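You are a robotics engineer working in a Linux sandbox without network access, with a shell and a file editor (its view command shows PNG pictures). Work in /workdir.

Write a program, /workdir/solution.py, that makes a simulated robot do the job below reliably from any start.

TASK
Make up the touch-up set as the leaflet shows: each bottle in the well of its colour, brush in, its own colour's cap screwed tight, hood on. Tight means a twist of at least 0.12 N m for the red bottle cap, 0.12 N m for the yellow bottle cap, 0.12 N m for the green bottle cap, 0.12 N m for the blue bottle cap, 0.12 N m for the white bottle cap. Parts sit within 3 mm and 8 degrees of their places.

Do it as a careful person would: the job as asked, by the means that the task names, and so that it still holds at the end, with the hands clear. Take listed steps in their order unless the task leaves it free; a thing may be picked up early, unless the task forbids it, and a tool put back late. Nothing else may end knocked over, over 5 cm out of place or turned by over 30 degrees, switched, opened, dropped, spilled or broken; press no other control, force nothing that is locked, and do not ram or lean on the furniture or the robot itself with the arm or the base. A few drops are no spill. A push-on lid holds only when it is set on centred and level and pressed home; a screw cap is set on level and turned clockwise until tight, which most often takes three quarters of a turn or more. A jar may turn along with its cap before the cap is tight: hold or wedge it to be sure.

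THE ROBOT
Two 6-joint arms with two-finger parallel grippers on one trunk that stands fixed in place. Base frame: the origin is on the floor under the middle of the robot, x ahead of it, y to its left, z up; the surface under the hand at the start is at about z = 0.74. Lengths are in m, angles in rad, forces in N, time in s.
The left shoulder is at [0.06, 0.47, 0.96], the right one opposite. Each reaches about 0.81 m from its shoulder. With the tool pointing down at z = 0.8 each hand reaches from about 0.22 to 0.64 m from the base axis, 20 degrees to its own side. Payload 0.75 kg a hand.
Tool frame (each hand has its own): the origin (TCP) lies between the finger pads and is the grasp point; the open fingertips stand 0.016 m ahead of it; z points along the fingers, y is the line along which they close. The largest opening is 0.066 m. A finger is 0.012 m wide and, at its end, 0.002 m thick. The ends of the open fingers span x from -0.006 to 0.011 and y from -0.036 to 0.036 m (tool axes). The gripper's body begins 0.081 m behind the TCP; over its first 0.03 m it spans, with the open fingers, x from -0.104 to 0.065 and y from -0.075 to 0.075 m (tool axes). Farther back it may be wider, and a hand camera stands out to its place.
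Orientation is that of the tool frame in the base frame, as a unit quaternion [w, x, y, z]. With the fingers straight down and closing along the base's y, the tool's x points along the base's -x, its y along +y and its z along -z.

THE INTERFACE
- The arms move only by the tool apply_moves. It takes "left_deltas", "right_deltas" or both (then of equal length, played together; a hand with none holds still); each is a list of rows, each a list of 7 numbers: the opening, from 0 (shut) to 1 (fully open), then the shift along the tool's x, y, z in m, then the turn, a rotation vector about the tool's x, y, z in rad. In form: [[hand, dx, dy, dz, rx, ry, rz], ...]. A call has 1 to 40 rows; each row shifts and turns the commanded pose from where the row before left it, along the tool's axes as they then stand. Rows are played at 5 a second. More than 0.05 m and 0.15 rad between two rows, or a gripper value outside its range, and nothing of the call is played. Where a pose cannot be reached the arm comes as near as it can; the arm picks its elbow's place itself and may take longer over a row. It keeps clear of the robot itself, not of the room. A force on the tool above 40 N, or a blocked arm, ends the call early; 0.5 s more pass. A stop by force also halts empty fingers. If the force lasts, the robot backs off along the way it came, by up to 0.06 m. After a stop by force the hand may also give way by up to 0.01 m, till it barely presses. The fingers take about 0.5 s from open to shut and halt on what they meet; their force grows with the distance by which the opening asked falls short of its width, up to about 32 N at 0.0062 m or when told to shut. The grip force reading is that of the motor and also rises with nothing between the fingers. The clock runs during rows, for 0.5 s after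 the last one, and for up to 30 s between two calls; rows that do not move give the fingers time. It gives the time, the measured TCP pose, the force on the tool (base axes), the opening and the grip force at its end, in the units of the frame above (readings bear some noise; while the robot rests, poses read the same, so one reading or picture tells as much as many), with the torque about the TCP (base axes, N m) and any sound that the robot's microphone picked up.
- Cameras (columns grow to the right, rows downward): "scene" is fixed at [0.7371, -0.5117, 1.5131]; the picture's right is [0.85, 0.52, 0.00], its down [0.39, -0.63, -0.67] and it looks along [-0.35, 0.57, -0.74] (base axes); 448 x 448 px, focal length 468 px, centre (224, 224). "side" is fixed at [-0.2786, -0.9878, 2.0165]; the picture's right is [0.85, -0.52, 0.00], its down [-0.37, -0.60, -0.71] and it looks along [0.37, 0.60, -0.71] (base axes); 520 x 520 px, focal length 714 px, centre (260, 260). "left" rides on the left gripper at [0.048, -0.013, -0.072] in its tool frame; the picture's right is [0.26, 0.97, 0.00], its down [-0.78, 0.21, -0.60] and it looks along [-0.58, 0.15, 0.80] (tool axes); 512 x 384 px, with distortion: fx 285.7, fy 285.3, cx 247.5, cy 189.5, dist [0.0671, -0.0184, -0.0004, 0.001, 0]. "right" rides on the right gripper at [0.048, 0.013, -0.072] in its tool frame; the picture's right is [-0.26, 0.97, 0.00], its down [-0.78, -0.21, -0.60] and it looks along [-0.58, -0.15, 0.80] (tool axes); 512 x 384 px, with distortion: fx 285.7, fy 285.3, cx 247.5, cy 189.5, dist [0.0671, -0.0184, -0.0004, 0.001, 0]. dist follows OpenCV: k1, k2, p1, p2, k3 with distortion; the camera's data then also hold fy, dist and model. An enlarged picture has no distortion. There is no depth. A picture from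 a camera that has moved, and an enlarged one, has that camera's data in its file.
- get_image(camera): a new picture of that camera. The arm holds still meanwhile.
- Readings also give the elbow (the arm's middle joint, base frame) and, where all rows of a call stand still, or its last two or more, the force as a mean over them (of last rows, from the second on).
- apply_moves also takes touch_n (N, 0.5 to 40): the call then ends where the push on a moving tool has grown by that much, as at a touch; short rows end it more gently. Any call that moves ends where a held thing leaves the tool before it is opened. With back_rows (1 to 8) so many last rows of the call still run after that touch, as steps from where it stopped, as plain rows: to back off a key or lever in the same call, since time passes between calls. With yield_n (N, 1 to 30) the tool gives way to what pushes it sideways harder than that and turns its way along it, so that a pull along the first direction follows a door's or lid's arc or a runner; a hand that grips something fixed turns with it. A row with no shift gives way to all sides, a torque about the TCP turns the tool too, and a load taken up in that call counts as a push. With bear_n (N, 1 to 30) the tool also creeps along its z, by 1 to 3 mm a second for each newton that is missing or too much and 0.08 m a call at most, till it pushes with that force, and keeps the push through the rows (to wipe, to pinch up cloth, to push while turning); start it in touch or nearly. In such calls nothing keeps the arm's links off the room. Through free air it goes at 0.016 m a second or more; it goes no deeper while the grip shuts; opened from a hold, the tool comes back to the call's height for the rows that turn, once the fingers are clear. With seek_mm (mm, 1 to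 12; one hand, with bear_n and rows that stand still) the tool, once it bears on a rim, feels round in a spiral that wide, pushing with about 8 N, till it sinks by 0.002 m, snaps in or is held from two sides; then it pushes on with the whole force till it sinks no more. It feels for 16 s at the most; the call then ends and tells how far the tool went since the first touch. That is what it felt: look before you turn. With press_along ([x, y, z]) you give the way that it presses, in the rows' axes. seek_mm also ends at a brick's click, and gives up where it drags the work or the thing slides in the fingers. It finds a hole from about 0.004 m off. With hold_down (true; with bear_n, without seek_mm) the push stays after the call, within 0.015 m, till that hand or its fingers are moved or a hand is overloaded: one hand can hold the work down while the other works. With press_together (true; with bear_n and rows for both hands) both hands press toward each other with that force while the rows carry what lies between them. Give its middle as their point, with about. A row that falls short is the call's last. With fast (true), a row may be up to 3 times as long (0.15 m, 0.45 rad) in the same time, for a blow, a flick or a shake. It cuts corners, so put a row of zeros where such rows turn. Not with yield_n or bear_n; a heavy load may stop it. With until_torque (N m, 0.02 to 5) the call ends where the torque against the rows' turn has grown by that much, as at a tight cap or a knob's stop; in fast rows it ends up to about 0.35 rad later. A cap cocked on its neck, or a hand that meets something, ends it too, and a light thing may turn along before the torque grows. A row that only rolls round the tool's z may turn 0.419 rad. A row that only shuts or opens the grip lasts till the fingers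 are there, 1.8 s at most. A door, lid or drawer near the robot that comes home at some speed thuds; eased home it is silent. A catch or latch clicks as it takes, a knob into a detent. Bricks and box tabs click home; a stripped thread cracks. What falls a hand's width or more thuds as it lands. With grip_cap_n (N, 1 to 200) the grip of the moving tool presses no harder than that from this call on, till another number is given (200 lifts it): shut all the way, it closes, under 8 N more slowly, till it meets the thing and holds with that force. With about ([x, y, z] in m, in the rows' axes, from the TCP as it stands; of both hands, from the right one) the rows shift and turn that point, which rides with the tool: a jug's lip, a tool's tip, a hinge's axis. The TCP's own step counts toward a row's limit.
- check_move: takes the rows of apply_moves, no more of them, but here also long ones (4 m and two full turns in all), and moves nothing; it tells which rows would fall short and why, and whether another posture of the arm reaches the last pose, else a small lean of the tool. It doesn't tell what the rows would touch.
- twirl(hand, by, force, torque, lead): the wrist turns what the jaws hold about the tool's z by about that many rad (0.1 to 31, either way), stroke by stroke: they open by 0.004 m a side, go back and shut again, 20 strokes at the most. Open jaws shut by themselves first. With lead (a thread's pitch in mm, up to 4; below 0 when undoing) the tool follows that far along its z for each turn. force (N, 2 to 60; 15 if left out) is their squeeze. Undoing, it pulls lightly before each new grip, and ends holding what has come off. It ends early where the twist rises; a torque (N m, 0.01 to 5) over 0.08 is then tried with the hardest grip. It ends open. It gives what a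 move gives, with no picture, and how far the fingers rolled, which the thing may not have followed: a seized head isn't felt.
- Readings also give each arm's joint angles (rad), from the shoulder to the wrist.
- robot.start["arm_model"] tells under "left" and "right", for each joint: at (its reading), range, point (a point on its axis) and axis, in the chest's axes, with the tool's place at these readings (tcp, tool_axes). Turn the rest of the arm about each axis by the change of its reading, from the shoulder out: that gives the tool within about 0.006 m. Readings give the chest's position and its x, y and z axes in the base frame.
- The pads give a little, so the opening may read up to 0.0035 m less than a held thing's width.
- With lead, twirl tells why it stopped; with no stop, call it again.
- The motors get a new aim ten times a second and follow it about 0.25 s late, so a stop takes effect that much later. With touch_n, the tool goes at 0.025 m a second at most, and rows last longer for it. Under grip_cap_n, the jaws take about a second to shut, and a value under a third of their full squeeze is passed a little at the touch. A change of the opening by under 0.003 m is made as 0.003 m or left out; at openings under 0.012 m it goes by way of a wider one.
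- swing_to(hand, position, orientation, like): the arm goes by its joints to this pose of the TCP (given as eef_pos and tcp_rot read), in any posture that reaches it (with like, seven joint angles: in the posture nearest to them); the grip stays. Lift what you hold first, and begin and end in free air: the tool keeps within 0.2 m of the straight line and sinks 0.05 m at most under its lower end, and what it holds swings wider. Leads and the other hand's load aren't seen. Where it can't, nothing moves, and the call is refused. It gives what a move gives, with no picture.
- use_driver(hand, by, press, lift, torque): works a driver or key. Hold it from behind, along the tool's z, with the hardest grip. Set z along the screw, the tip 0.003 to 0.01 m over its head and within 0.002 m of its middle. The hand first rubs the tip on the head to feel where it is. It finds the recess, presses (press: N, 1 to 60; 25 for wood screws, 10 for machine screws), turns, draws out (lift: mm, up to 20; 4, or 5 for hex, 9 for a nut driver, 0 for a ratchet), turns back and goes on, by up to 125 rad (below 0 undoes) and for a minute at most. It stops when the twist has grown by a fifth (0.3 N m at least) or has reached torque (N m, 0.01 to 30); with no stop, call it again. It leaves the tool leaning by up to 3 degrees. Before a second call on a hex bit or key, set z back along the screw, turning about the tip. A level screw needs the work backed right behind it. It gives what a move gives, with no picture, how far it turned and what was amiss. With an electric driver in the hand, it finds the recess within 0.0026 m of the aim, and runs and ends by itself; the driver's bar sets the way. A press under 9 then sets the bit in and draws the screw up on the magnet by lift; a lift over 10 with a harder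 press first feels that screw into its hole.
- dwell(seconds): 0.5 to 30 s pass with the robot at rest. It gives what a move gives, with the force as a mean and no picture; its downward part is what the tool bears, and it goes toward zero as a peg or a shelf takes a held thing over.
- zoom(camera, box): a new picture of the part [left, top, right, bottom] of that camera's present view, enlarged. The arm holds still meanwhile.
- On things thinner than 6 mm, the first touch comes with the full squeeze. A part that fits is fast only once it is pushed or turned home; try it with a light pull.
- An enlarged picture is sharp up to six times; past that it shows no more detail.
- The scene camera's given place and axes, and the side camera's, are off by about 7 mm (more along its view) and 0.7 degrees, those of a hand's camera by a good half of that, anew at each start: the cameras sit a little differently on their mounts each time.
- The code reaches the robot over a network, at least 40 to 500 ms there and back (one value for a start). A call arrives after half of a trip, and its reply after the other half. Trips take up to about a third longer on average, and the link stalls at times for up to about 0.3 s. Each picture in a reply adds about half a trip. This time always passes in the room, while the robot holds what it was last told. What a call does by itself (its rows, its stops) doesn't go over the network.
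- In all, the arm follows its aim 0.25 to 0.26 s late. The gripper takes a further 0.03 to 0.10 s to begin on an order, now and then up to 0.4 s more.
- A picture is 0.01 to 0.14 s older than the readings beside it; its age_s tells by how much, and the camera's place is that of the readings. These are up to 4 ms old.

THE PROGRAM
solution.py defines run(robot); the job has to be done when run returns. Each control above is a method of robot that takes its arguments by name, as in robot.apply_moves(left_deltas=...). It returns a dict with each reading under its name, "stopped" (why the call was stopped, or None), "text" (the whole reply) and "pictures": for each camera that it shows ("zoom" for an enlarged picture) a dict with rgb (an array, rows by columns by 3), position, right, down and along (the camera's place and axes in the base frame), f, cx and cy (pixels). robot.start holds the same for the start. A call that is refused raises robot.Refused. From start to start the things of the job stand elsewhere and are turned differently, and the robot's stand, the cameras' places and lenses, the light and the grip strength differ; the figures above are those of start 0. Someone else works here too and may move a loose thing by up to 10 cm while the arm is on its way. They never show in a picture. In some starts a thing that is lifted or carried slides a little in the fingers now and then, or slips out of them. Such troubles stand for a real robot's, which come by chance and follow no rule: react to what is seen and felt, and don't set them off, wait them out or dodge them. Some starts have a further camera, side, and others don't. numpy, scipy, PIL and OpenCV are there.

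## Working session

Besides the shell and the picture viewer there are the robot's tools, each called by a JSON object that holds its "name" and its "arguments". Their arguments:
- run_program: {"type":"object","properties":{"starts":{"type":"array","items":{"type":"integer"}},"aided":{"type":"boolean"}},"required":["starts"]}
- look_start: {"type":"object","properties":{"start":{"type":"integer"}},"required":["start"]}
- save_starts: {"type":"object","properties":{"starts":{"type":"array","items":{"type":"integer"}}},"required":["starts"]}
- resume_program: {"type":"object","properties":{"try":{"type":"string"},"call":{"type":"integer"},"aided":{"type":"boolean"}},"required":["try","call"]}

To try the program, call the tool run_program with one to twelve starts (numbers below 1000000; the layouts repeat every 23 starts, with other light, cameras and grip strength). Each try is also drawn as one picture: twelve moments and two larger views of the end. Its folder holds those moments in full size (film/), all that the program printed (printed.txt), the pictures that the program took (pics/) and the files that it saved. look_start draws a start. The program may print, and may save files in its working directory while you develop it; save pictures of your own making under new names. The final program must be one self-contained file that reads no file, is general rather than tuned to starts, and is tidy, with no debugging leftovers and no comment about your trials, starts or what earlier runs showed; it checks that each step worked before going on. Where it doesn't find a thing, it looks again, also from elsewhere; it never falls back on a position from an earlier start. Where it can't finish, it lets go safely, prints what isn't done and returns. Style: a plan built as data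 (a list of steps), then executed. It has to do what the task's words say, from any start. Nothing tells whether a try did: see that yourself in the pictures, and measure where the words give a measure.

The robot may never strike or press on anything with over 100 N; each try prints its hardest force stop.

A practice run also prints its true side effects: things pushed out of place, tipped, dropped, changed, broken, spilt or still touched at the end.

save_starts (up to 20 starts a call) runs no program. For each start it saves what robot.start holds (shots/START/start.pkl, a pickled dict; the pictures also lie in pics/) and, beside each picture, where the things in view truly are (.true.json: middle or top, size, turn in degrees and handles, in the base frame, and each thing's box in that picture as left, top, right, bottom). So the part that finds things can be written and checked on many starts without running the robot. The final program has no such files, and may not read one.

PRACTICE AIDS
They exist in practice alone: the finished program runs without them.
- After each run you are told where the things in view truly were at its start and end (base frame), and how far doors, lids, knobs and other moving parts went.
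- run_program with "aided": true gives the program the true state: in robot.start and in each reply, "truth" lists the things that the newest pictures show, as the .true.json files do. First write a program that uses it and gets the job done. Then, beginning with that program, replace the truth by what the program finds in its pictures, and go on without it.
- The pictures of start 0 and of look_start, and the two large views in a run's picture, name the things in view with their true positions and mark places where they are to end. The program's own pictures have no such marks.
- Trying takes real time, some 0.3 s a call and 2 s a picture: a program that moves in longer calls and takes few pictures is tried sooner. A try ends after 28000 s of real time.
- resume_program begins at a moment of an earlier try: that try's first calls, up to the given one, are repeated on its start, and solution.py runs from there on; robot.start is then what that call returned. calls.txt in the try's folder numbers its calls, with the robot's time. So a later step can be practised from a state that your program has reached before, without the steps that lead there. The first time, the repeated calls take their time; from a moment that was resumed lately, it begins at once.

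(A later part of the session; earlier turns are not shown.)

```bash
cd /workdir && cat src/80_hands.py src/90_job.py
```

```text
# ---------------------------------------------------------------- picking up and putting down

def locate(world, thing, views, reach=7):
    """Fit a thing that rests on the bench to the views, near where it was last seen. Returns whether it is there."""
    rocking = 4 if thing.kind == 'brush' and abs(thing.axis[2]) < 0.9 else 0.7
    spread = spread_about(thing.pose, CORES[thing.kind], (reach, reach, 1), (rocking, rocking, reach * 1.5))
    fit = fit_well(thing.shape, thing.pose, views, spread, world.solids(thing, opaque=True) + world.loads(), 2)
    TRACE('locate', views[-1], [(thing.shape, fit.pose)], f'{thing.name} {fit.support:.2f} {fit.count} {fit.hold:.2f} {(gap(thing.pose, fit.pose) / (MM, MM, MM, DEG, DEG, DEG)).round(1)}')
    good = fit.support > 0.5 and fit.count > 20
    if good:
        thing.pose = fit.pose
    return good


def look_at(world, arm, thing, pose=None):
    return world.look(arm, carry(thing.pose if pose is None else pose, SKINS[thing.kind] * 1.5))


def sight_load(world, arm):
    """See how the held thing sits in the fingers; it may have slid there."""
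    thing = arm.held
    view = look_at(world, arm, thing, arm.pose @ thing.in_hand)
    guess, lever = view.tool @ thing.in_hand, np.eye(6)
    lever[:3, 3:] = np.cross(carry(view.tool, PAD) - guess[:3, 3], np.eye(3)).T
    fits = []
    for slid, turned in ((2, 5), (5, 15)):
        spread = lever @ spread_of((slid, 0.4, slid), (1, turned, 1), view.tool[:3, :3]) @ lever.T
        fits.append(fit_well(thing.shape, guess, [view], spread, tries=1 + 4 * len(fits)))
        if fits[0].support > 0.7:
            break
    fit = fits[-1] if fits[-1].support > fits[0].support + 0.1 else fits[0]
    TRACE('load', view, [(thing.shape, fit.pose)], f'{thing.name} {fit.support:.2f} {fit.count} {len(fits)} {(gap(thing.in_hand, inv(view.tool) @ fit.pose) / (MM, MM, MM, DEG, DEG, DEG)).round(1)}')
    if fit.support > 0.5 and fit.count > 15:
        thing.in_hand = inv(view.tool) @ fit.pose


def roomy_opening(world, arm, tool, thing, width):
    """The opening that keeps the fingers clearest of both a thing and its neighbours."""
    spares = SPARE + np.array([0, 1, 2, 4]) * MM
    solids = [solid for solid in world.solids(thing) if solid[0] not in (BOARD, TABLE)]
    room = [clearance(gripper_balls(width + 2 * spare, arm.mount), tool, solids)[0] for spare in spares]
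    return min(width + 2 * spares[np.minimum(spares, room).argmax()], FULL_OPENING)


def hover(world, thing, leg):
    """Take the hand to just before its grip and look at the thing. Returns whether it lies as planned."""
    arm = leg.arm
    world.use(arm)
    thing.pose = leg.start
    arm.opening = min(leg.width + 0.018, FULL_OPENING)
    world.travel(arm, thing.pose @ leg.grip @ BACK_OFF)
    if not locate(world, thing, [look_at(world, arm, thing)]):
        world.robot.dwell(seconds=1.5)
        if not locate(world, thing, [look_at(world, arm, thing)]) and all(length(thing.at - point) > 0.005 for point in world.blind_spots):
            world.blind_spots.append(thing.at)
            raise Trouble(f'the {thing.name} is not where it was')
    moved = gap(leg.start @ leg.grip, thing.pose @ leg.grip)
    return length(moved[:3]) < 0.005 and length(moved[3:]) < 9 * DEG


def take(world, thing, leg):
    """Put the fingers round a thing and shut them."""
    arm, goal = leg.arm, thing.pose @ leg.grip
    opening = arm.opening = roomy_opening(world, arm, goal, thing, leg.width)
    arm.slide(goal @ shift(-0.018 * Z))
    arm.slide(shift(0.4 * (carry(goal, -0.018 * Z) - arm.pose[:3, 3])) @ goal, 0.01)
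    TRACE('at grip', None, (), (gap(arm.pose, goal) / (MM, MM, MM, DEG, DEG, DEG)).round(1))
    arm.grip(0)
    TRACE('take', None, (), f'{thing.name} width {arm.width / MM:.1f} of {leg.width / MM:.1f} open {opening / MM:.0f}')
    if not max(leg.width - 5 * MM, 0.8 * MM) < arm.width < leg.width + 3 * MM:
        arm.grip(opening)
        raise Trouble(f'missed the {thing.name}')
    in_hand = inv(arm.pose) @ thing.pose
    middle = carry(in_hand @ leg.grip, PAD)
    squared = spin(swing((in_hand @ leg.grip)[:3, 1], Y), middle)
    arm.held, arm.held_width, thing.in_hand, thing.home = thing, arm.width, shift(-middle[1] * Y) @ squared @ in_hand, None


def lift(world, arm):
    """Raise the held thing till it is clear, first drawing it out from under whatever is over it."""
    balls, start = world.balls(arm), arm.pose
    solids = [solid for solid in world.solids() if solid[0] not in (BOARD, TABLE)]
    ways = [0 * Z] + [level(bearing) * size for size in (0.012, 0.025, 0.045) for bearing in np.arange(12) * np.pi / 6]

    def room(way):
        poses = [shift(way * share + 0.003 * Z) @ start for share in (0.25, 0.6, 1)] + [shift(way + Z * z) @ start for z in (0.014, 0.027, 0.04)]
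        return min(clearance(balls, poses, solids, 0.003).min(), 0.003) if np.isfinite(arm.joints_at(poses)).all() else -1

    rooms = np.array([room(way) - 0.04 * length(way) for way in ways])
    way = ways[rooms.argmax()] if rooms.max() > -0.002 else ways[0]
    if way.any():
        TRACE('draw out', None, (), f'{(way / MM).round()} {rooms[0] / MM:.1f} {rooms.max() / MM:.1f}')
        arm.slide(shift(way + 0.004 * Z) @ start, 0.01)
    tops = [shift(way + Z * z) @ start for z in (0.04, 0.07, 0.1)]
    arm.slide(next((top for top in tops if clearance(balls[balls[:, 3] == 0], top, solids)[0] > 0), tops[0]))


def release(world, arm):
    """Open the fingers and draw them back."""
    thing = arm.held
    thing.pose = arm.pose @ thing.in_hand
    arm.held = thing.in_hand = None
    arm.grip(roomy_opening(world, arm, arm.pose, thing, arm.held_width + 1.5 * MM))
    arm.slide(arm.pose @ BACK_OFF)


def put_down(world, arm, pose):
    thing = arm.held
    world.travel(arm, raised(pose, 0.03) @ inv(thing.in_hand))
    sight_load(world, arm)
    goal = pose @ inv(thing.in_hand)
    arm.slide(raised(goal, 0.006))
    arm.slide(goal, 0.006, force=-0.5 * Z)
    TRACE('down', None, (), (gap(arm.pose, goal) / (MM, MM, MM, DEG, DEG, DEG)).round(1))
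    release(world, arm)
    thing.pose = pose


def fetch(world, thing, goal=None):
    """Take a thing up in a grip that suits its goal. Returns the arm and the pose in which it is to arrive."""
    for _ in range(8):
        leg = plan_leg(world, thing, goal)
        if hover(world, thing, leg):
            take(world, thing, leg)
            lift(world, leg.arm)
            if leg.last:
                return leg.arm, leg.end
            put_down(world, leg.arm, leg.end)
    raise Trouble(f'found no grip for the {thing.name}')


def effort(world, thing, goal=None):
    try:
        return plan_leg(world, thing, goal).cost
    except Cornered:
        return np.inf


def effort_with(world, thing, other, pose):
    """How hard it would be to take a thing up if another stood in this pose."""
    pose, other.pose = other.pose, pose
    cost = effort(world, thing)
    other.pose = pose
    return cost


def make_way(world, thing, seat):
    """Set aside the loose things that corner this one, and those that it would corner from its seat."""
    others = sorted((other for other in world.loose() if other is not thing), key=lambda other: length(other.at - thing.at))
    for other in others:
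        in_way = (length(other.at - thing.at) < 0.15 and np.isinf(effort(world, thing))
                  and np.isfinite(effort_with(world, thing, other, raised(other.pose, -1))))
        walled_in = (other.kind != 'hood' and length(other.at - seat[:3, 3]) < 0.12
                     and effort_with(world, other, thing, seat) > effort(world, other) + 6)
        if in_way or walled_in:
            TRACE('set aside', None, (), f'{other.name} {in_way} {walled_in}')
            put_down(world, *fetch(world, other))


def free_hand(world, arm):
    """Put back what a hand holds, and draw its fingers out from among the things."""
    if arm.held:
        arm.note(world.robot.dwell(seconds=0.6))
    if arm.held and arm.width > 0.4 * arm.held_width:
        with contextlib.suppress(Trouble):
            lift(world, arm)
            put_down(world, arm, arm.held.pose)
    if arm.held:
        arm.held.in_hand, arm.held = None, None
    if arm.opening == 0:
        arm.grip(arm.width + 2 * SPARE + 4 * MM)
    if arm.pose[2, 3] < TRAY_Z + 0.09:
        with contextlib.suppress(Trouble):
            arm.slide(arm.pose @ BACK_OFF)
# ---------------------------------------------------------------- the steps of the job

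SEATS = {'bottle': 10, 'brush': 23.7, 'cap': 42, 'hood': 31}        # heights of the middles over the tray's top, mm
# For each kind: how far over its seat it is let go, and the heights over that at which it might land on a rim (m).
DROPS = {'bottle': (0, [0.0185]), 'brush': (0.002, [0.040]), 'cap': (0.005, [0.017, 0.005]), 'hood': (0, [0.075, 0.0185])}
FEELERS = np.array([(0, 0), (0, 0), (1.5, 0), (-1.5, 0), (0, 1.5), (0, -1.5), (2, 2), (-2, -2), (2, -2), (-2, 2)]) * MM
THREAD_PITCH = 2.4 * MM


def seat_of(world, kind, well):
    """Where a thing belongs. A bottle's label, on its -y side, faces the robot."""
    y = 0 if kind == 'hood' else (COLOURS.index(well) - 2) * WELL_PITCH
    seat = world.tray @ frame(turn(Z * -np.pi / 2 * (kind == 'bottle')), np.array([0, y, SEATS[kind]]) * MM)
    if kind in ('brush', 'cap'):
        seat[:2, 3] = world.at_well('bottle', well).at[:2]
    return seat


def lower(world, arm, goal, mouths):
    """Lower the held thing straight down to its goal. Where it lands on a rim at one of the mouths,
    it is lifted and tried again a little to one side."""
    thing = arm.held

    def miss():
        return (arm.pose @ thing.in_hand)[:3, 3] - goal[:3, 3]

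    def go(height, aside, **options):
        arm.slide(shift((*aside, height)) @ goal @ inv(thing.in_hand), 0.008, **options)
        TRACE('lower', None, (), f'h {height / MM:.0f} aside {(aside / MM).round(1)} miss {((miss() - Z * height) / MM).round(1)} F {arm.force}')

    trim = np.zeros(2)
    for feeler in FEELERS:
        for mouth in [mouth for mouth in mouths if mouth - 0.003 < miss()[2]] + [0]:
            if mouth and miss()[2] > mouth + 0.01:
                go(mouth + 0.005, trim + feeler)
                trim -= 0.4 * (miss()[:2] - feeler)
            depth = max(mouth - 0.008, -0.0015)
            if miss()[2] > depth + 0.0025:
                go(depth, trim + feeler, force=-0.5 * Z)
            if miss()[2] > max(mouth - 0.003, 0.003) and (arm.force[2] > 6 or miss()[2] > depth + 0.007):
                break
        else:
            return
        go(max(miss()[2], mouth) + 0.013, trim + feeler)
        sight_load(world, arm)
    raise Trouble(f'the {thing.name} would not go in')


def is_seated(world, thing, well, views):
    """Whether the views show a thing at rest in its seat, or a cap on its way there."""
    play = DROPS['cap'][0] * (thing.kind == 'cap')
    seat = seat_of(world, thing.kind, well)
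    for height in {play, 0}:
        thing.pose = raised(seat, height)
        if views and locate(world, thing, views, 3) and length(gap(raised(seat, height), thing.pose)[:3]) < 3.5 * MM:
            bottle = world.at_well('bottle', well)
            return thing.kind != 'brush' or not any(mouth_shows(view, bottle.pose, [], 28.5, 7.5) > 1 for view in views)
    return False


def bring(world, thing, well):
    """Fetch a thing, lower it into its seat, let go and look whether it is there."""
    above, mouths = DROPS[thing.kind]
    make_way(world, thing, seat_of(world, thing.kind, well))
    arm, end = fetch(world, thing, raised(seat_of(world, thing.kind, well), above))
    world.travel(arm, raised(end, mouths[0] + 0.025) @ inv(thing.in_hand))
    sight_load(world, arm)
    world.calibration.settle()
    world.sight_tray(world.look(arm))
    end[:3, 3] = seat_of(world, thing.kind, well)[:3, 3] + Z * above
    lower(world, arm, end, mouths)
    release(world, arm)
    if not (is_seated(world, thing, well, [look_at(world, arm, thing)]) or is_seated(world, thing, well, world.close_views(end[:3, 3], 45))):
        raise Trouble(f'the {thing.name} is not in its place')
    thing.home = well


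def the(world, kind, colour):
    for thing in world.things:
        if (thing.kind, thing.colour) == (kind, colour):
            return thing
    raise Trouble(f'found no {colour} {kind}')


def seat_bottle(world, well):
    bottle = the(world, 'bottle', well)
    for _ in range(4):
        if not bottle.home or bottle.pose[0, 1] < 0.9:
            bring(world, bottle, well)
        if not bottle.oriented:
            orient(world, bottle, [])
        if bottle.pose[0, 1] > 0.9:
            return
    raise Trouble(f'the label of the {bottle.name} is not at the front')


def seat_brush(world, well):
    if not world.at_well('brush', well):
        brushes, seat = [thing for thing in world.loose() if thing.kind == 'brush'], seat_of(world, 'brush', well)
        if not brushes:
            raise Trouble('found no brush')
        bring(world, min(brushes, key=lambda brush: effort(world, brush, seat)), well)


def screw_cap(world, well):
    """Set a cap on and turn it, stroke by stroke, till two strokes in a row are stopped by its twist."""
    cap = the(world, 'cap', well)
    if not cap.home:
        bring(world, cap, well)
    arm, grips = plan_strokes(world, cap)
    world.use(arm)
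    arm.opening = CAP_WIDTH + 2 * SPARE
    world.travel(arm, cap.pose @ grips[0] @ BACK_OFF)
    locate(world, cap, [look_at(world, arm, cap)], 3)
    TRACE('strokes', None, (), f'{arm.side} {len(grips)} tilt {np.arccos(-grips[0][2, 2]) / DEG:.0f}')
    arm.slide(cap.pose @ grips[0])
    lead = np.array([shift(-Z * THREAD_PITCH * k * STROKE_STEP / (2 * np.pi)) for k in range(len(grips))])
    lowest, turned, stalled = seat_of(world, 'cap', well)[2, 3], 0.0, False
    while turned < 8 * np.pi:
        arm.grip(0)
        if abs(arm.width - CAP_WIDTH + 0.0015) > 0.002:
            raise Trouble(f'lost the grip on the {cap.name}')
        before = heading(arm.pose[:3, 1])
        stopped = arm.follow(arm.joints_at(lead @ cap.pose @ grips)[1:], force=-0.5 * Z, until_torque=0.2 if stalled else 0.14)
        stroke = wrap(before - heading(arm.pose[:3, 1]) - 2.5) + 2.5
        TRACE('stroke', None, (), f'{stroke / DEG:.0f} total {(turned + stroke) / DEG:.0f} w {arm.width / MM:.1f} T {arm.torque} F {arm.force} off {((arm.pose @ inv(grips[min(int(round(stroke / STROKE_STEP)), len(grips) - 1)]))[:3, 3] - cap.at).round(4) / MM}')
        arm.grip(CAP_WIDTH + 2 * SPARE)
        turned += stroke
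        twisted = stopped is not None and 'torque' in stopped
        cap.pose = raised(cap.pose, max(-THREAD_PITCH * stroke / (2 * np.pi), lowest - cap.at[2]))
        if twisted and stalled and stroke < 30 * DEG:
            arm.slide(arm.pose @ BACK_OFF)
            return
        stalled = twisted
        arm.follow(arm.joints_at(cap.pose @ grips[:max(int(stroke / STROKE_STEP), 1)][::-1]))
    raise Trouble(f'the {cap.name} would not tighten')


def seat_hood(world, well):
    hood = the(world, 'hood', 'dark')
    if not hood.home:
        bring(world, hood, well)


def inspect(world, well):
    """Look what stands at a well, or over the tray, and put the world's list right."""
    kinds = ('hood',) if well == 'tray' else ('bottle', 'cap', 'brush')
    views = world.close_views(carry(seat_of(world, kinds[0], well), Z * 0.03), 55)
    for kind in kinds:
        if kind == 'brush' and world.at_well('cap', well):
            break
        thing = world.at_well(kind, well) or Thing(kind, {'hood': 'dark', 'brush': 'white'}.get(kind, well), np.eye(4), home=well)
        world.things = [other for other in world.things if other is not thing]
        if (kind == kinds[0] or world.at_well('bottle', well)) and is_seated(world, thing, well, views):
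            world.things.append(thing)


def recover(world, well):
    """After a step has gone wrong: empty the hands and see afresh where everything is."""
    for arm in world.arms.values():
        free_hand(world, arm)
    world.things, world.unexplored = [thing for thing in world.things if thing.home], [ALL_THINGS]
    inspect(world, well)
    survey(world)


# ---------------------------------------------------------------- the plan

@dataclass(frozen=True)
class Step:
    stage: int                  # as the leaflet orders them
    words: str
    action: object
    kind: str
    well: str


WELLS = ('green', 'blue', 'yellow', 'white', 'red')     # from the middle outward
PLAN = [*(Step(1, f'{well} bottle into its well', seat_bottle, 'bottle', well) for well in WELLS),
        *(Step(2, f'a brush into the {well} bottle', seat_brush, 'brush', well) for well in WELLS),
        *(Step(3, f'{well} cap screwed tight', screw_cap, 'cap', well) for well in WELLS),
        Step(4, 'hood on', seat_hood, 'hood', 'tray')]
TRIES = 5


def next_step(done, failures):
    """The step to take now: of the earliest stage, the one that has failed least, if all that goes under it is done."""
    ready = [step for step in PLAN if step not in done and failures[step] < TRIES
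             and all(other in done for other in PLAN if other.stage < step.stage and step.well in (other.well, 'tray'))]
    return min(ready, key=lambda step: (step.stage, failures[step]), default=None)


def carry_out(world, done):
    setbacks, failures = (Trouble, world.robot.Refused), collections.Counter()
    while step := next_step(done, failures):
        TRACE('step', None, (), step.words)
        try:
            step.action(world, step.well)
            done.add(step)
        except setbacks as setback:
            print(f'{step.words}: {setback}')
            TRACE('TROUBLE', None, (), f'{step.words}: {setback}')
            failures[step] += 1
            for _ in range(3):
                with contextlib.suppress(*setbacks):
                    recover(world, step.well)
                    break
            done -= {other for other in done if not world.at_well(other.kind, other.well)}


def run(robot):
    world, done = World(robot), set()
    try:
        set_up(world)
        survey(world)
        carry_out(world, done)
    except (Trouble, robot.Refused) as setback:
        print(f'Had to stop: {setback}')
    for arm in world.arms.values():
        with contextlib.suppress(Trouble, robot.Refused):
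            free_hand(world, arm)
            world.park(arm)
    left = [step.words for step in PLAN if step not in done]
    print('Not done: ' + '; '.join(left) if left else 'All done.')
```

```bash
cd /workdir && cat tools/trace.py tools/build.sh; echo ------; cat /tmp/e9.py; echo -----; cat /tmp/p2.py; cat tools/offline.py; cat tools/shapefit.py
```

```text
# ---- development tracing (appended to experiments only)
import os, pickle, time, sys, traceback
np.set_printoptions(precision=4,suppress=True,linewidth=200)
os.makedirs('tr',exist_ok=True); os.makedirs('ck',exist_ok=True); _log=open('log.txt','w',buffering=1); _n=[0]; _t=[0,0]; _truth={'last':[],'fixed':[]}; _G={}
def LOG(*a): print('[%d %.0fs cpu%.0f]'%(_t[1],_t[0],time.process_time()),*a,file=_log)
def tpose(t):
    return frame(Rotation.from_euler('ZX',[t['yaw'],t['tilt']],degrees=True).as_matrix(),t['centre'])
def tkind(t):
    n=t['name']; return 'bottle' if 'touch-up bottle' in n else 'cap' if 'cap' in n else 'brush' if 'brush' in n else 'hood' if 'hood' in n else None
def told(thing,pool=None,at=None):
    at=thing.at if at is None else at
    ts=[t for t in (pool or _truth['last']) if tkind(t)==thing.kind and (thing.kind in('brush','hood') or thing.colour in t['name']) and 'centre' in t]
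    if not ts: return 'untold'
    t=min(ts,key=lambda t:length(np.array(t['centre'])-at))
    return 'true-est %s yaw %.0f tilt %.0f'%(((np.array(t['centre'])-at)/MM).round(1),t['yaw'],t['tilt'])
def TRACE(tag,view=None,items=(),text=''):
    if isinstance(view,World):
        LOG(tag,'tray',(view.tray[:3,3]/MM).round(1),round(heading(view.tray[:3,0])/DEG,2),'missing',missing(view))
        for t in view.things: LOG('   ',t.name,t.home,(t.at/MM).round(),'axis',t.axis.round(2),told(t,_truth.get('fixed')))
        return
    if tag=='step':
        f=sys._getframe(1).f_locals
        save((f['world'],f['done']),'ck/%04d'%_t[1])
    if tag in('locate','load') and items:
        th=sys._getframe(1).f_locals['thing']; text+=' | '+told(th,None,items[0][1][:3,3])
    if view is None: return LOG(tag,text)
    _n[0]+=1; im=np.clip(view.rgb,0,255).astype(np.uint8)[:,:,::-1].copy()
    for k,(shape,pose) in enumerate(items):
        P,N,L=outline(shape,pose,view,(),200)
        for u in view.project(P)[0]: cv2.circle(im,tuple((u*16).astype(int)),8,((255,0,255),(0,255,0),(0,0,255))[min(k,2)],-1,cv2.LINE_AA,4)
    t='%d %s %s'%(_n[0],tag,text); cv2.putText(im,t,(3,14),0,.45,(0,0,0),3); cv2.putText(im,t,(3,14),0,.45,(0,255,255),1)
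    cv2.imwrite('tr/%04d.jpg'%_n[0],im,[1,85]); LOG('pic',t)
_tl=open('truth.pkl','wb')
class Spy:
    def __init__(s,r): s.r=r; s.start=r.start; s.Refused=r.Refused; s.see(r.start,'start',{})
    def see(s,out,name,kw):
        _t[0]=out.get('t',_t[0])
        if 'truth' in out and out.get('pictures'):
            _truth['last']=out['truth']; pickle.dump((_t[1],_t[0],out['truth']),_tl); _tl.flush()
            if name=='start': _truth['fixed']=list(out['truth'])
            elif kw.get('camera') in('scene','side'):
                for t in out['truth']:
                    if tkind(t) in('bottle','cap','hood'): _truth['fixed']=[o for o in _truth['fixed'] if o['name']!=t['name']]
                    _truth['fixed'].append(t)
    def __getattr__(s,name):
        def f(**kw):
            try: out=getattr(s.r,name)(**kw)
            except s.Refused as e: _t[1]+=1; LOG('REFUSED',name,e); raise
            _t[1]+=1; s.see(out,name,kw)
            if out.get('stopped') and 'torque' not in out['stopped']: LOG('STOPPED',name,out['stopped'])
            if out.get('sound') or 'sound' in out.get('text','').lower(): LOG('SOUND',[l for l in out['text'].split('\n') if 'sound' in l.lower()])
            return out
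        return f
def fmt(d): return np.r_[d[:3]/MM,d[3:]/DEG].round(1)
_rec=open('plays.pkl','wb'); _play=Arm.play
def play(s,aims,**o):
    a0,r0=s.aim,s.reading; out=_play(s,aims,**o)
    pickle.dump(dict(k='play',n=_t[1],t=_t[0],side=s.side,aim0=a0,r0=r0,aims=np.array(aims),r=s.reading,F=s.force,T=s.torque,o=o,w=s.width,held=s.held and s.held.kind,stop=out,habit=s.habit.copy(),fn=[sys._getframe(i).f_code.co_name for i in (1,2,3)]),_rec); _rec.flush(); return out
Arm.play=play
def save(obj,name):
    class P(pickle.Pickler):
        def persistent_id(s,o):
            if isinstance(o,Spy): return 'ROBOT'
            if isinstance(o,Step): return 'STEP%d'%PLAN.index(o)
            if isinstance(o,type) and globals().get(o.__name__) is o and o.__module__==World.__module__: return o.__name__
    with open(name+'.pkl','wb') as f: P(f,2).dump((obj,_t[1],_G['start']))
def load(path,robot):
    robot=Spy(robot)
    class U(pickle.Unpickler):
        def persistent_load(s,i): return robot if i=='ROBOT' else PLAN[int(i[4:])] if i.startswith('STEP') else globals()[i]
    obj,_t[1],start=U(open(path,'rb')).load(); robot.start=_G['start']=start
    return obj
def guarded(f,*a):
    try: return f(*a)
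    except Exception:
        LOG('CRASH',traceback.format_exc()); print('CRASH',traceback.format_exc()[-300:])
    finally: LOG('END')
_run=run
def run(robot):
    _G['start']={'pictures':{k:{**p,'rgb':p['rgb'][:,:,:1]*0} for k,p in robot.start['pictures'].items()}}
    guarded(_run,Spy(robot))
#!/bin/bash
# build.sh            -> solution.py = final program
# build.sh exp.py     -> solution.py = program + experiment (redefines run)
cd /workdir
python3 - "$@" <<'P'
import glob,sys
s='\n\n'.join(open(f).read().rstrip('\n')+'\n' for f in sorted(glob.glob('src/*.py')))
open('sol.py','w').write(s)
for a in sys.argv[1:]: s+='\n\n'+open(a).read()
open('solution.py','w').write(s)
P
python3 -m py_compile solution.py
------
def exp(robot):
    s,c=open('/tmp/e9.arg').read().split()
    world,done=load('/workdir/runs/022_start%s/ck/%s.pkl'%(s,c),robot)
    thing=the(world,'hood','dark'); arm,end=fetch(world,thing,seat_of(world,'hood','tray'))
    world.travel(arm,raised(end,.1)@inv(thing.in_hand))
    seat=seat_of(world,'hood','tray'); flip=inv(seat)@end
    def P(h,out,tilt,side,aside): return shift((*aside,h*MM))@seat@shift(X*side*out*MM)@spin(Y*side*tilt*DEG,np.array([side*26,0,-49.5])*MM)@flip
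    side=min((1,-1),key=lambda s:posture_cost(arm,P(14,3.5,11,s,(0,0))@inv(thing.in_hand))); LOG('side',side)
    def tr():
        look_at(world,arm,thing,arm.pose@thing.in_hand); return told(thing,None,(arm.pose@thing.in_hand)[:3,3])
    def go(pose,trim=np.zeros(3),**o):
        arm.slide(shift(trim)@pose@inv(thing.in_hand),0.008,**o); return carry(arm.pose@thing.in_hand,-.0495*Z)-carry(pose,-.0495*Z)
    LOG(tr()); v=world.gaze('scene',carry(seat,corners((-50,50),(-140,140),(-60,150)))); pickle.dump((v.rgb.astype(np.uint8),v.f,v.centre,v.pose,world.tray,arm.pose@thing.in_hand),open('held.pkl','wb'))
    go(P(60,0,0,side,(0,0)))
    for mode,ax,ay in [('plain',0,0),('tilt',0,0),('tilt',3,0),('tilt',-3,0),('tilt',0,0),('plain',0,0),('tilt',5,0),('tilt',-5,0),('tilt',0,1.5),('tilt',0,-1.5),('plain',0,0),('plain',2,0),('plain',-2,0),('tilt',0,0),('tilt',0,3),('tilt',0,-3),('tilt',0,0)]:
        a=np.array([ax,ay])*MM; L=[]
        if mode=='plain':
            m=go(P(26,0,0,side,a)); trim=-.5*m; L.append(m)
            for h in (11,-1.5):
                m=go(P(h,0,0,side,a),trim*(1,1,0),force=-.5*Z); L.append(m)
                if m[2]>.004: break
        else:
            go(P(36,2,6,side,a)); m=go(P(25,3.5,11,side,a)); trim=-.6*m; L.append(m)
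            for w in ((14,3.5,11),(14,-3,11),(11,-3,0),(-1.5,0,0)):
                m=go(P(*w,side,a),trim*(1,1,w[0]>0),force=-.5*Z if w[0]<0 else None); L.append(m)
        LOG(mode,ax,ay,'IN ' if m[2]<.004 and len(L)>2 else 'OUT',' '.join(str((x/MM).round(1)) for x in L),'Fz %.0f'%arm.force[2],tr())
        arm.slide(raised(arm.pose,.036-((arm.pose@thing.in_hand)[2,3]-seat[2,3])),.008); go(P(40,0,0,side,(0,0))); LOG('      up',tr())
def run(robot): _G['start']=None; guarded(exp,robot)
-----
import sys; sys.path.insert(0,'/workdir/tools')
from recs import *
out=[]; sol.TRACE=lambda tag,v=None,i=(),t='': out.append(t)
def found(s):
    w,true,hand,fixed,zooms=setup(s); w.unexplored=[]; w.things=[Thing(*a) for a in pickle.load(open(f'/tmp/found{s}.pkl','rb'))]
    for t in w.things:
        if t.kind=='bottle':
            tt=[o for o in true if o.name==t.name][0]
            if t.axis[2]>.5: t.pose=max(t.pose@YAWS[::6],key=lambda p:p[:3,1]@tt.pose[:3,1])
        if t.kind=='cap' and t.axis[2]<-.5: t.pose=t.pose@spin(X*np.pi)
    return w
if __name__=='__main__':
  for s in map(int,sys.argv[1:]):
    w=found(s); line=[]; t0=time.time()
    for kind in ('bottle','brush','cap','hood'):
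        for k in (2,1,3,0,4)[:1 if kind=='hood' else 5]:
            c=COLOURS[k]; goal=seat_of(w,kind,c)
            t=[t for t in w.things if t.kind==kind and t.home is None and (kind in('brush','hood') or t.colour==c)][0]; out.clear()
            try: leg=plan_leg(w,t,goal); o=out[-1].split(); cost=float(o[len(t.name.split())]); n=out[-1].count('|')+1; line.append(f'{n}' if cost<18*n else f'{n}({cost:.0f})')
            except Trouble as e: line.append(f'!!{t.name}{(carry(inv(w.tray),t.at)/MM).round()}')
            t.pose=goal; t.home=c
            if kind=='cap':
                try: a,g=plan_strokes(w,t); line[-1]+=f'/{len(g)}'
                except Trouble: line[-1]+='/!!'
        line.append('|')
    print(s,f'L{s%23} {time.time()-t0:.0f}s',' '.join(line))
# offline world from saved shots (truth), for planner checks
import pickle,json,glob,sys,time,os
sys.path.insert(0,'/workdir')
import sol; from sol import *
np.set_printoptions(precision=3,suppress=True,linewidth=200)
OFF={}
def tpose(t): return frame(Rotation.from_euler('ZX',[t['yaw'],t['tilt']],degrees=True).as_matrix(),t['centre'])
def truth(n):
    out=[]
    for s in (n%23,n%23+23):
      for f in sorted(glob.glob(f'/workdir/shots/{s}/pics/*.true.json')):
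        d=json.load(open(f)); L=d if isinstance(d,list) else [v for v in d.values() if isinstance(v,list)][0]
        for t in L:
            n_=t['name']; kind='bottle' if 'touch-up bottle' in n_ else 'cap' if 'bottle cap' in n_ else 'brush' if 'brush insert' in n_ else 'hood' if 'hood' in n_ else None
            if kind is None: continue
            P=tpose(t)
            if kind=='hood': P=P@spin(Z*np.pi/2)
            col=n_.split()[0] if kind in('bottle','cap') else 'dark' if kind=='hood' else 'white'
            if not any(o.kind==kind and (length(o.at-P[:3,3])<.012 or kind!='brush' and o.colour==col) for o in out): out.append(Thing(kind,col,P))
    return out
class Fake:
    def __init__(s,n): s.start=pickle.load(open(f'/workdir/shots/{n}/start.pkl','rb'))
def tray_of(n):
    h=[t for t in truth(n) if t.kind=='hood'][0]
    if n%23==15: return shift((.535,.13,TRAY_Z))
    if n%23 in (4,19): h.pose=shift((0,-.05,0))@h.pose
    return shift((.485+.05*round((h.at[0]-.57)/.05),.03+.05*round((h.at[1]-.03)/.05),TRAY_Z))
def world(n):
    w=World(Fake(n)); w.things=truth(n); w.calibration.tray=tray_of(n); return w
"""Joint fit of shape parameters and per-group pose nudges on edges.
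group = dict(views=[(view,arg)], pose=4x4 (current), pose0, spread, about)"""
from viz import *; from sol import *
def rimidx(shape,pose,view,count=300,solids=()):
    eye=carry(inv(pose),view.eye); out=[]
    for n,piece in enumerate(shape):
        if piece.look is None or piece.facing is not None and piece.facing@unit(eye-piece.middle)<0.15: continue
        px,depth=view.project(carry(pose,piece.points))
        if depth.min()<0.002: continue
        loop=cv2.convexHull(px.astype(np.float32),returnPoints=False)[:,0]
        steps=np.roll(px[loop],-1,0)-px[loop]; sizes=np.linalg.norm(steps,axis=1)+1e-9
        ends=np.cumsum(sizes); marks=np.arange(2,ends[-1],max(4,1200/count)); k=np.searchsorted(ends,marks)
        t=(1-(ends[k]-marks)/sizes[k]); i,j=loop[k],np.roll(loop,-1)[k]
        t=t*depth[i]/(t*depth[i]+(1-t)*depth[j])
        P=piece.points[i]*(1-t[:,None])+piece.points[j]*t[:,None]
        keep=view.sees(carry(pose,P),solids)
        for o in shape:
            if o is not piece and o.planes is not None: keep&=~o.hides(P,eye,0.1*MM if piece.facing is None else -0.2*MM)
        N=np.c_[steps[k,1],-steps[k,0]]/sizes[k,None]
        if keep.any(): out.append((n,i[keep],j[keep],t[keep,None],N[keep],np.tile(LOOKS[piece.look],(keep.sum(),1))))
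    return out
def pts(shape,idx): return np.vstack([shape[n].points[i]*(1-t)+shape[n].points[j]*t for n,i,j,t,_,_ in idx])
def jointfit(build,par,sig,groups,widths=(12,8,5,3,2,1.5,1,1),par0=None,verbose=True):
    par=dict(par); par0=par0 or dict(par); names=list(sig); n=len(names)
    for width in widths:
        cache={}
        def shapes(arg):
            if arg not in cache: cache[arg]=[build(par,arg)]+[build({**par,k:par[k]+.05},arg) for k in names]
            return cache[arg]
        data=[]
        for g in groups:
            Js,Ss,Es=[],[],[]; about=carry(g['pose'],g.get('about',np.zeros(3)))
            for v,arg in g['views']:
                sh=shapes(arg); idx=rimidx(sh[0],g['pose'],v,solids=g.get('solids',()))
                if not idx: continue
                P0=pts(sh[0],idx); N=np.vstack([x[4] for x in idx]); L=np.vstack([x[5] for x in idx]); P=carry(g['pose'],P0)
                s,e=edge_profiles(v,v.project(P)[0],N,L,int(max(6,3*width))); m=rim_motion(v,P,N,about)
                Jp=np.stack([(((pts(x,idx)-P0)@g['pose'][:3,:3].T)*m[:,:3]).sum(1)/.05 for x in sh[1:]],1) if n else np.zeros((len(P),0))
                Js.append(np.c_[Jp,m]);Ss.append(s);Es.append(e)
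            data.append(tuple(map(np.concatenate,(Js,Ss,Es))) if Js else None)
        x=np.zeros(n+6*len(groups))
        for it in range(5):
            H=np.zeros((len(x),len(x)));b=np.zeros(len(x)); sg=np.array([sig[k] for k in names])
            H[:n,:n]=np.diag(sg**-2.); b[:n]=np.array([par0[k]-par[k] for k in names])/sg**2; sup=[]
            for gi,(g,d) in enumerate(zip(groups,data)):
                c=np.r_[np.arange(n),n+6*gi+np.arange(6)].astype(int); Pi=np.linalg.inv(g['spread']); A=shift(g.get('about',np.zeros(3)))
                H[np.ix_(c[n:],c[n:])]+=Pi; b[c[n:]]+=Pi@gap(g['pose']@A,g['pose0']@A)
                if d is None: continue
                J,s,e=d; miss=e-(J@x[c])[:,None]; w=s/(1+(miss/width)**2)**2; k=w.argmax(1); r=np.arange(len(k))
                t=w[r,k]/max(width,1)**2*0.15
                H[np.ix_(c,c)]+=(J.T*t)@J; b[c]+=(J.T*t)@e[r,k]; g['sup']=np.clip((s*(abs(miss)<1)).max(1)/.5,0,1).mean(); sup.append(g['sup'])
            x=np.linalg.solve(H,b)
        for k,dx in zip(names,x): par[k]+=dx
        for gi,g in enumerate(groups):
            A=shift(g.get('about',np.zeros(3))); g['pose']=nudged(g['pose']@A,x[n+6*gi:n+6*gi+6])@inv(A)
        if verbose: print(width,'sup',np.mean(sup).round(3))
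    sd=np.sqrt(np.diag(np.linalg.inv(H))[:n])
    print({k:round(float(v),2) for k,v in par.items()}); print('sd',{k:round(float(v),2) for k,v in zip(names,sd)})
    return par
def drawidx(v,shape,pose,sc=1,gamma=1,text='',solids=()):
    im=cv2.resize((255*(np.clip(v.rgb,0,255)/255)**gamma).astype(np.uint8)[:,:,::-1].copy(),None,fx=sc,fy=sc,interpolation=cv2.INTER_CUBIC)
    idx=rimidx(shape,pose,v,solids=solids)
    if idx:
        for u in v.project(carry(pose,pts(shape,idx)))[0]: cv2.circle(im,tuple((((u+.5)*sc-.5)*16).astype(int)),10,(255,0,255),-1,cv2.LINE_AA,4)
    if text: cv2.putText(im,text,(3,14),0,.45,(0,0,0),3); cv2.putText(im,text,(3,14),0,.45,(0,255,255),1)
    return im
```

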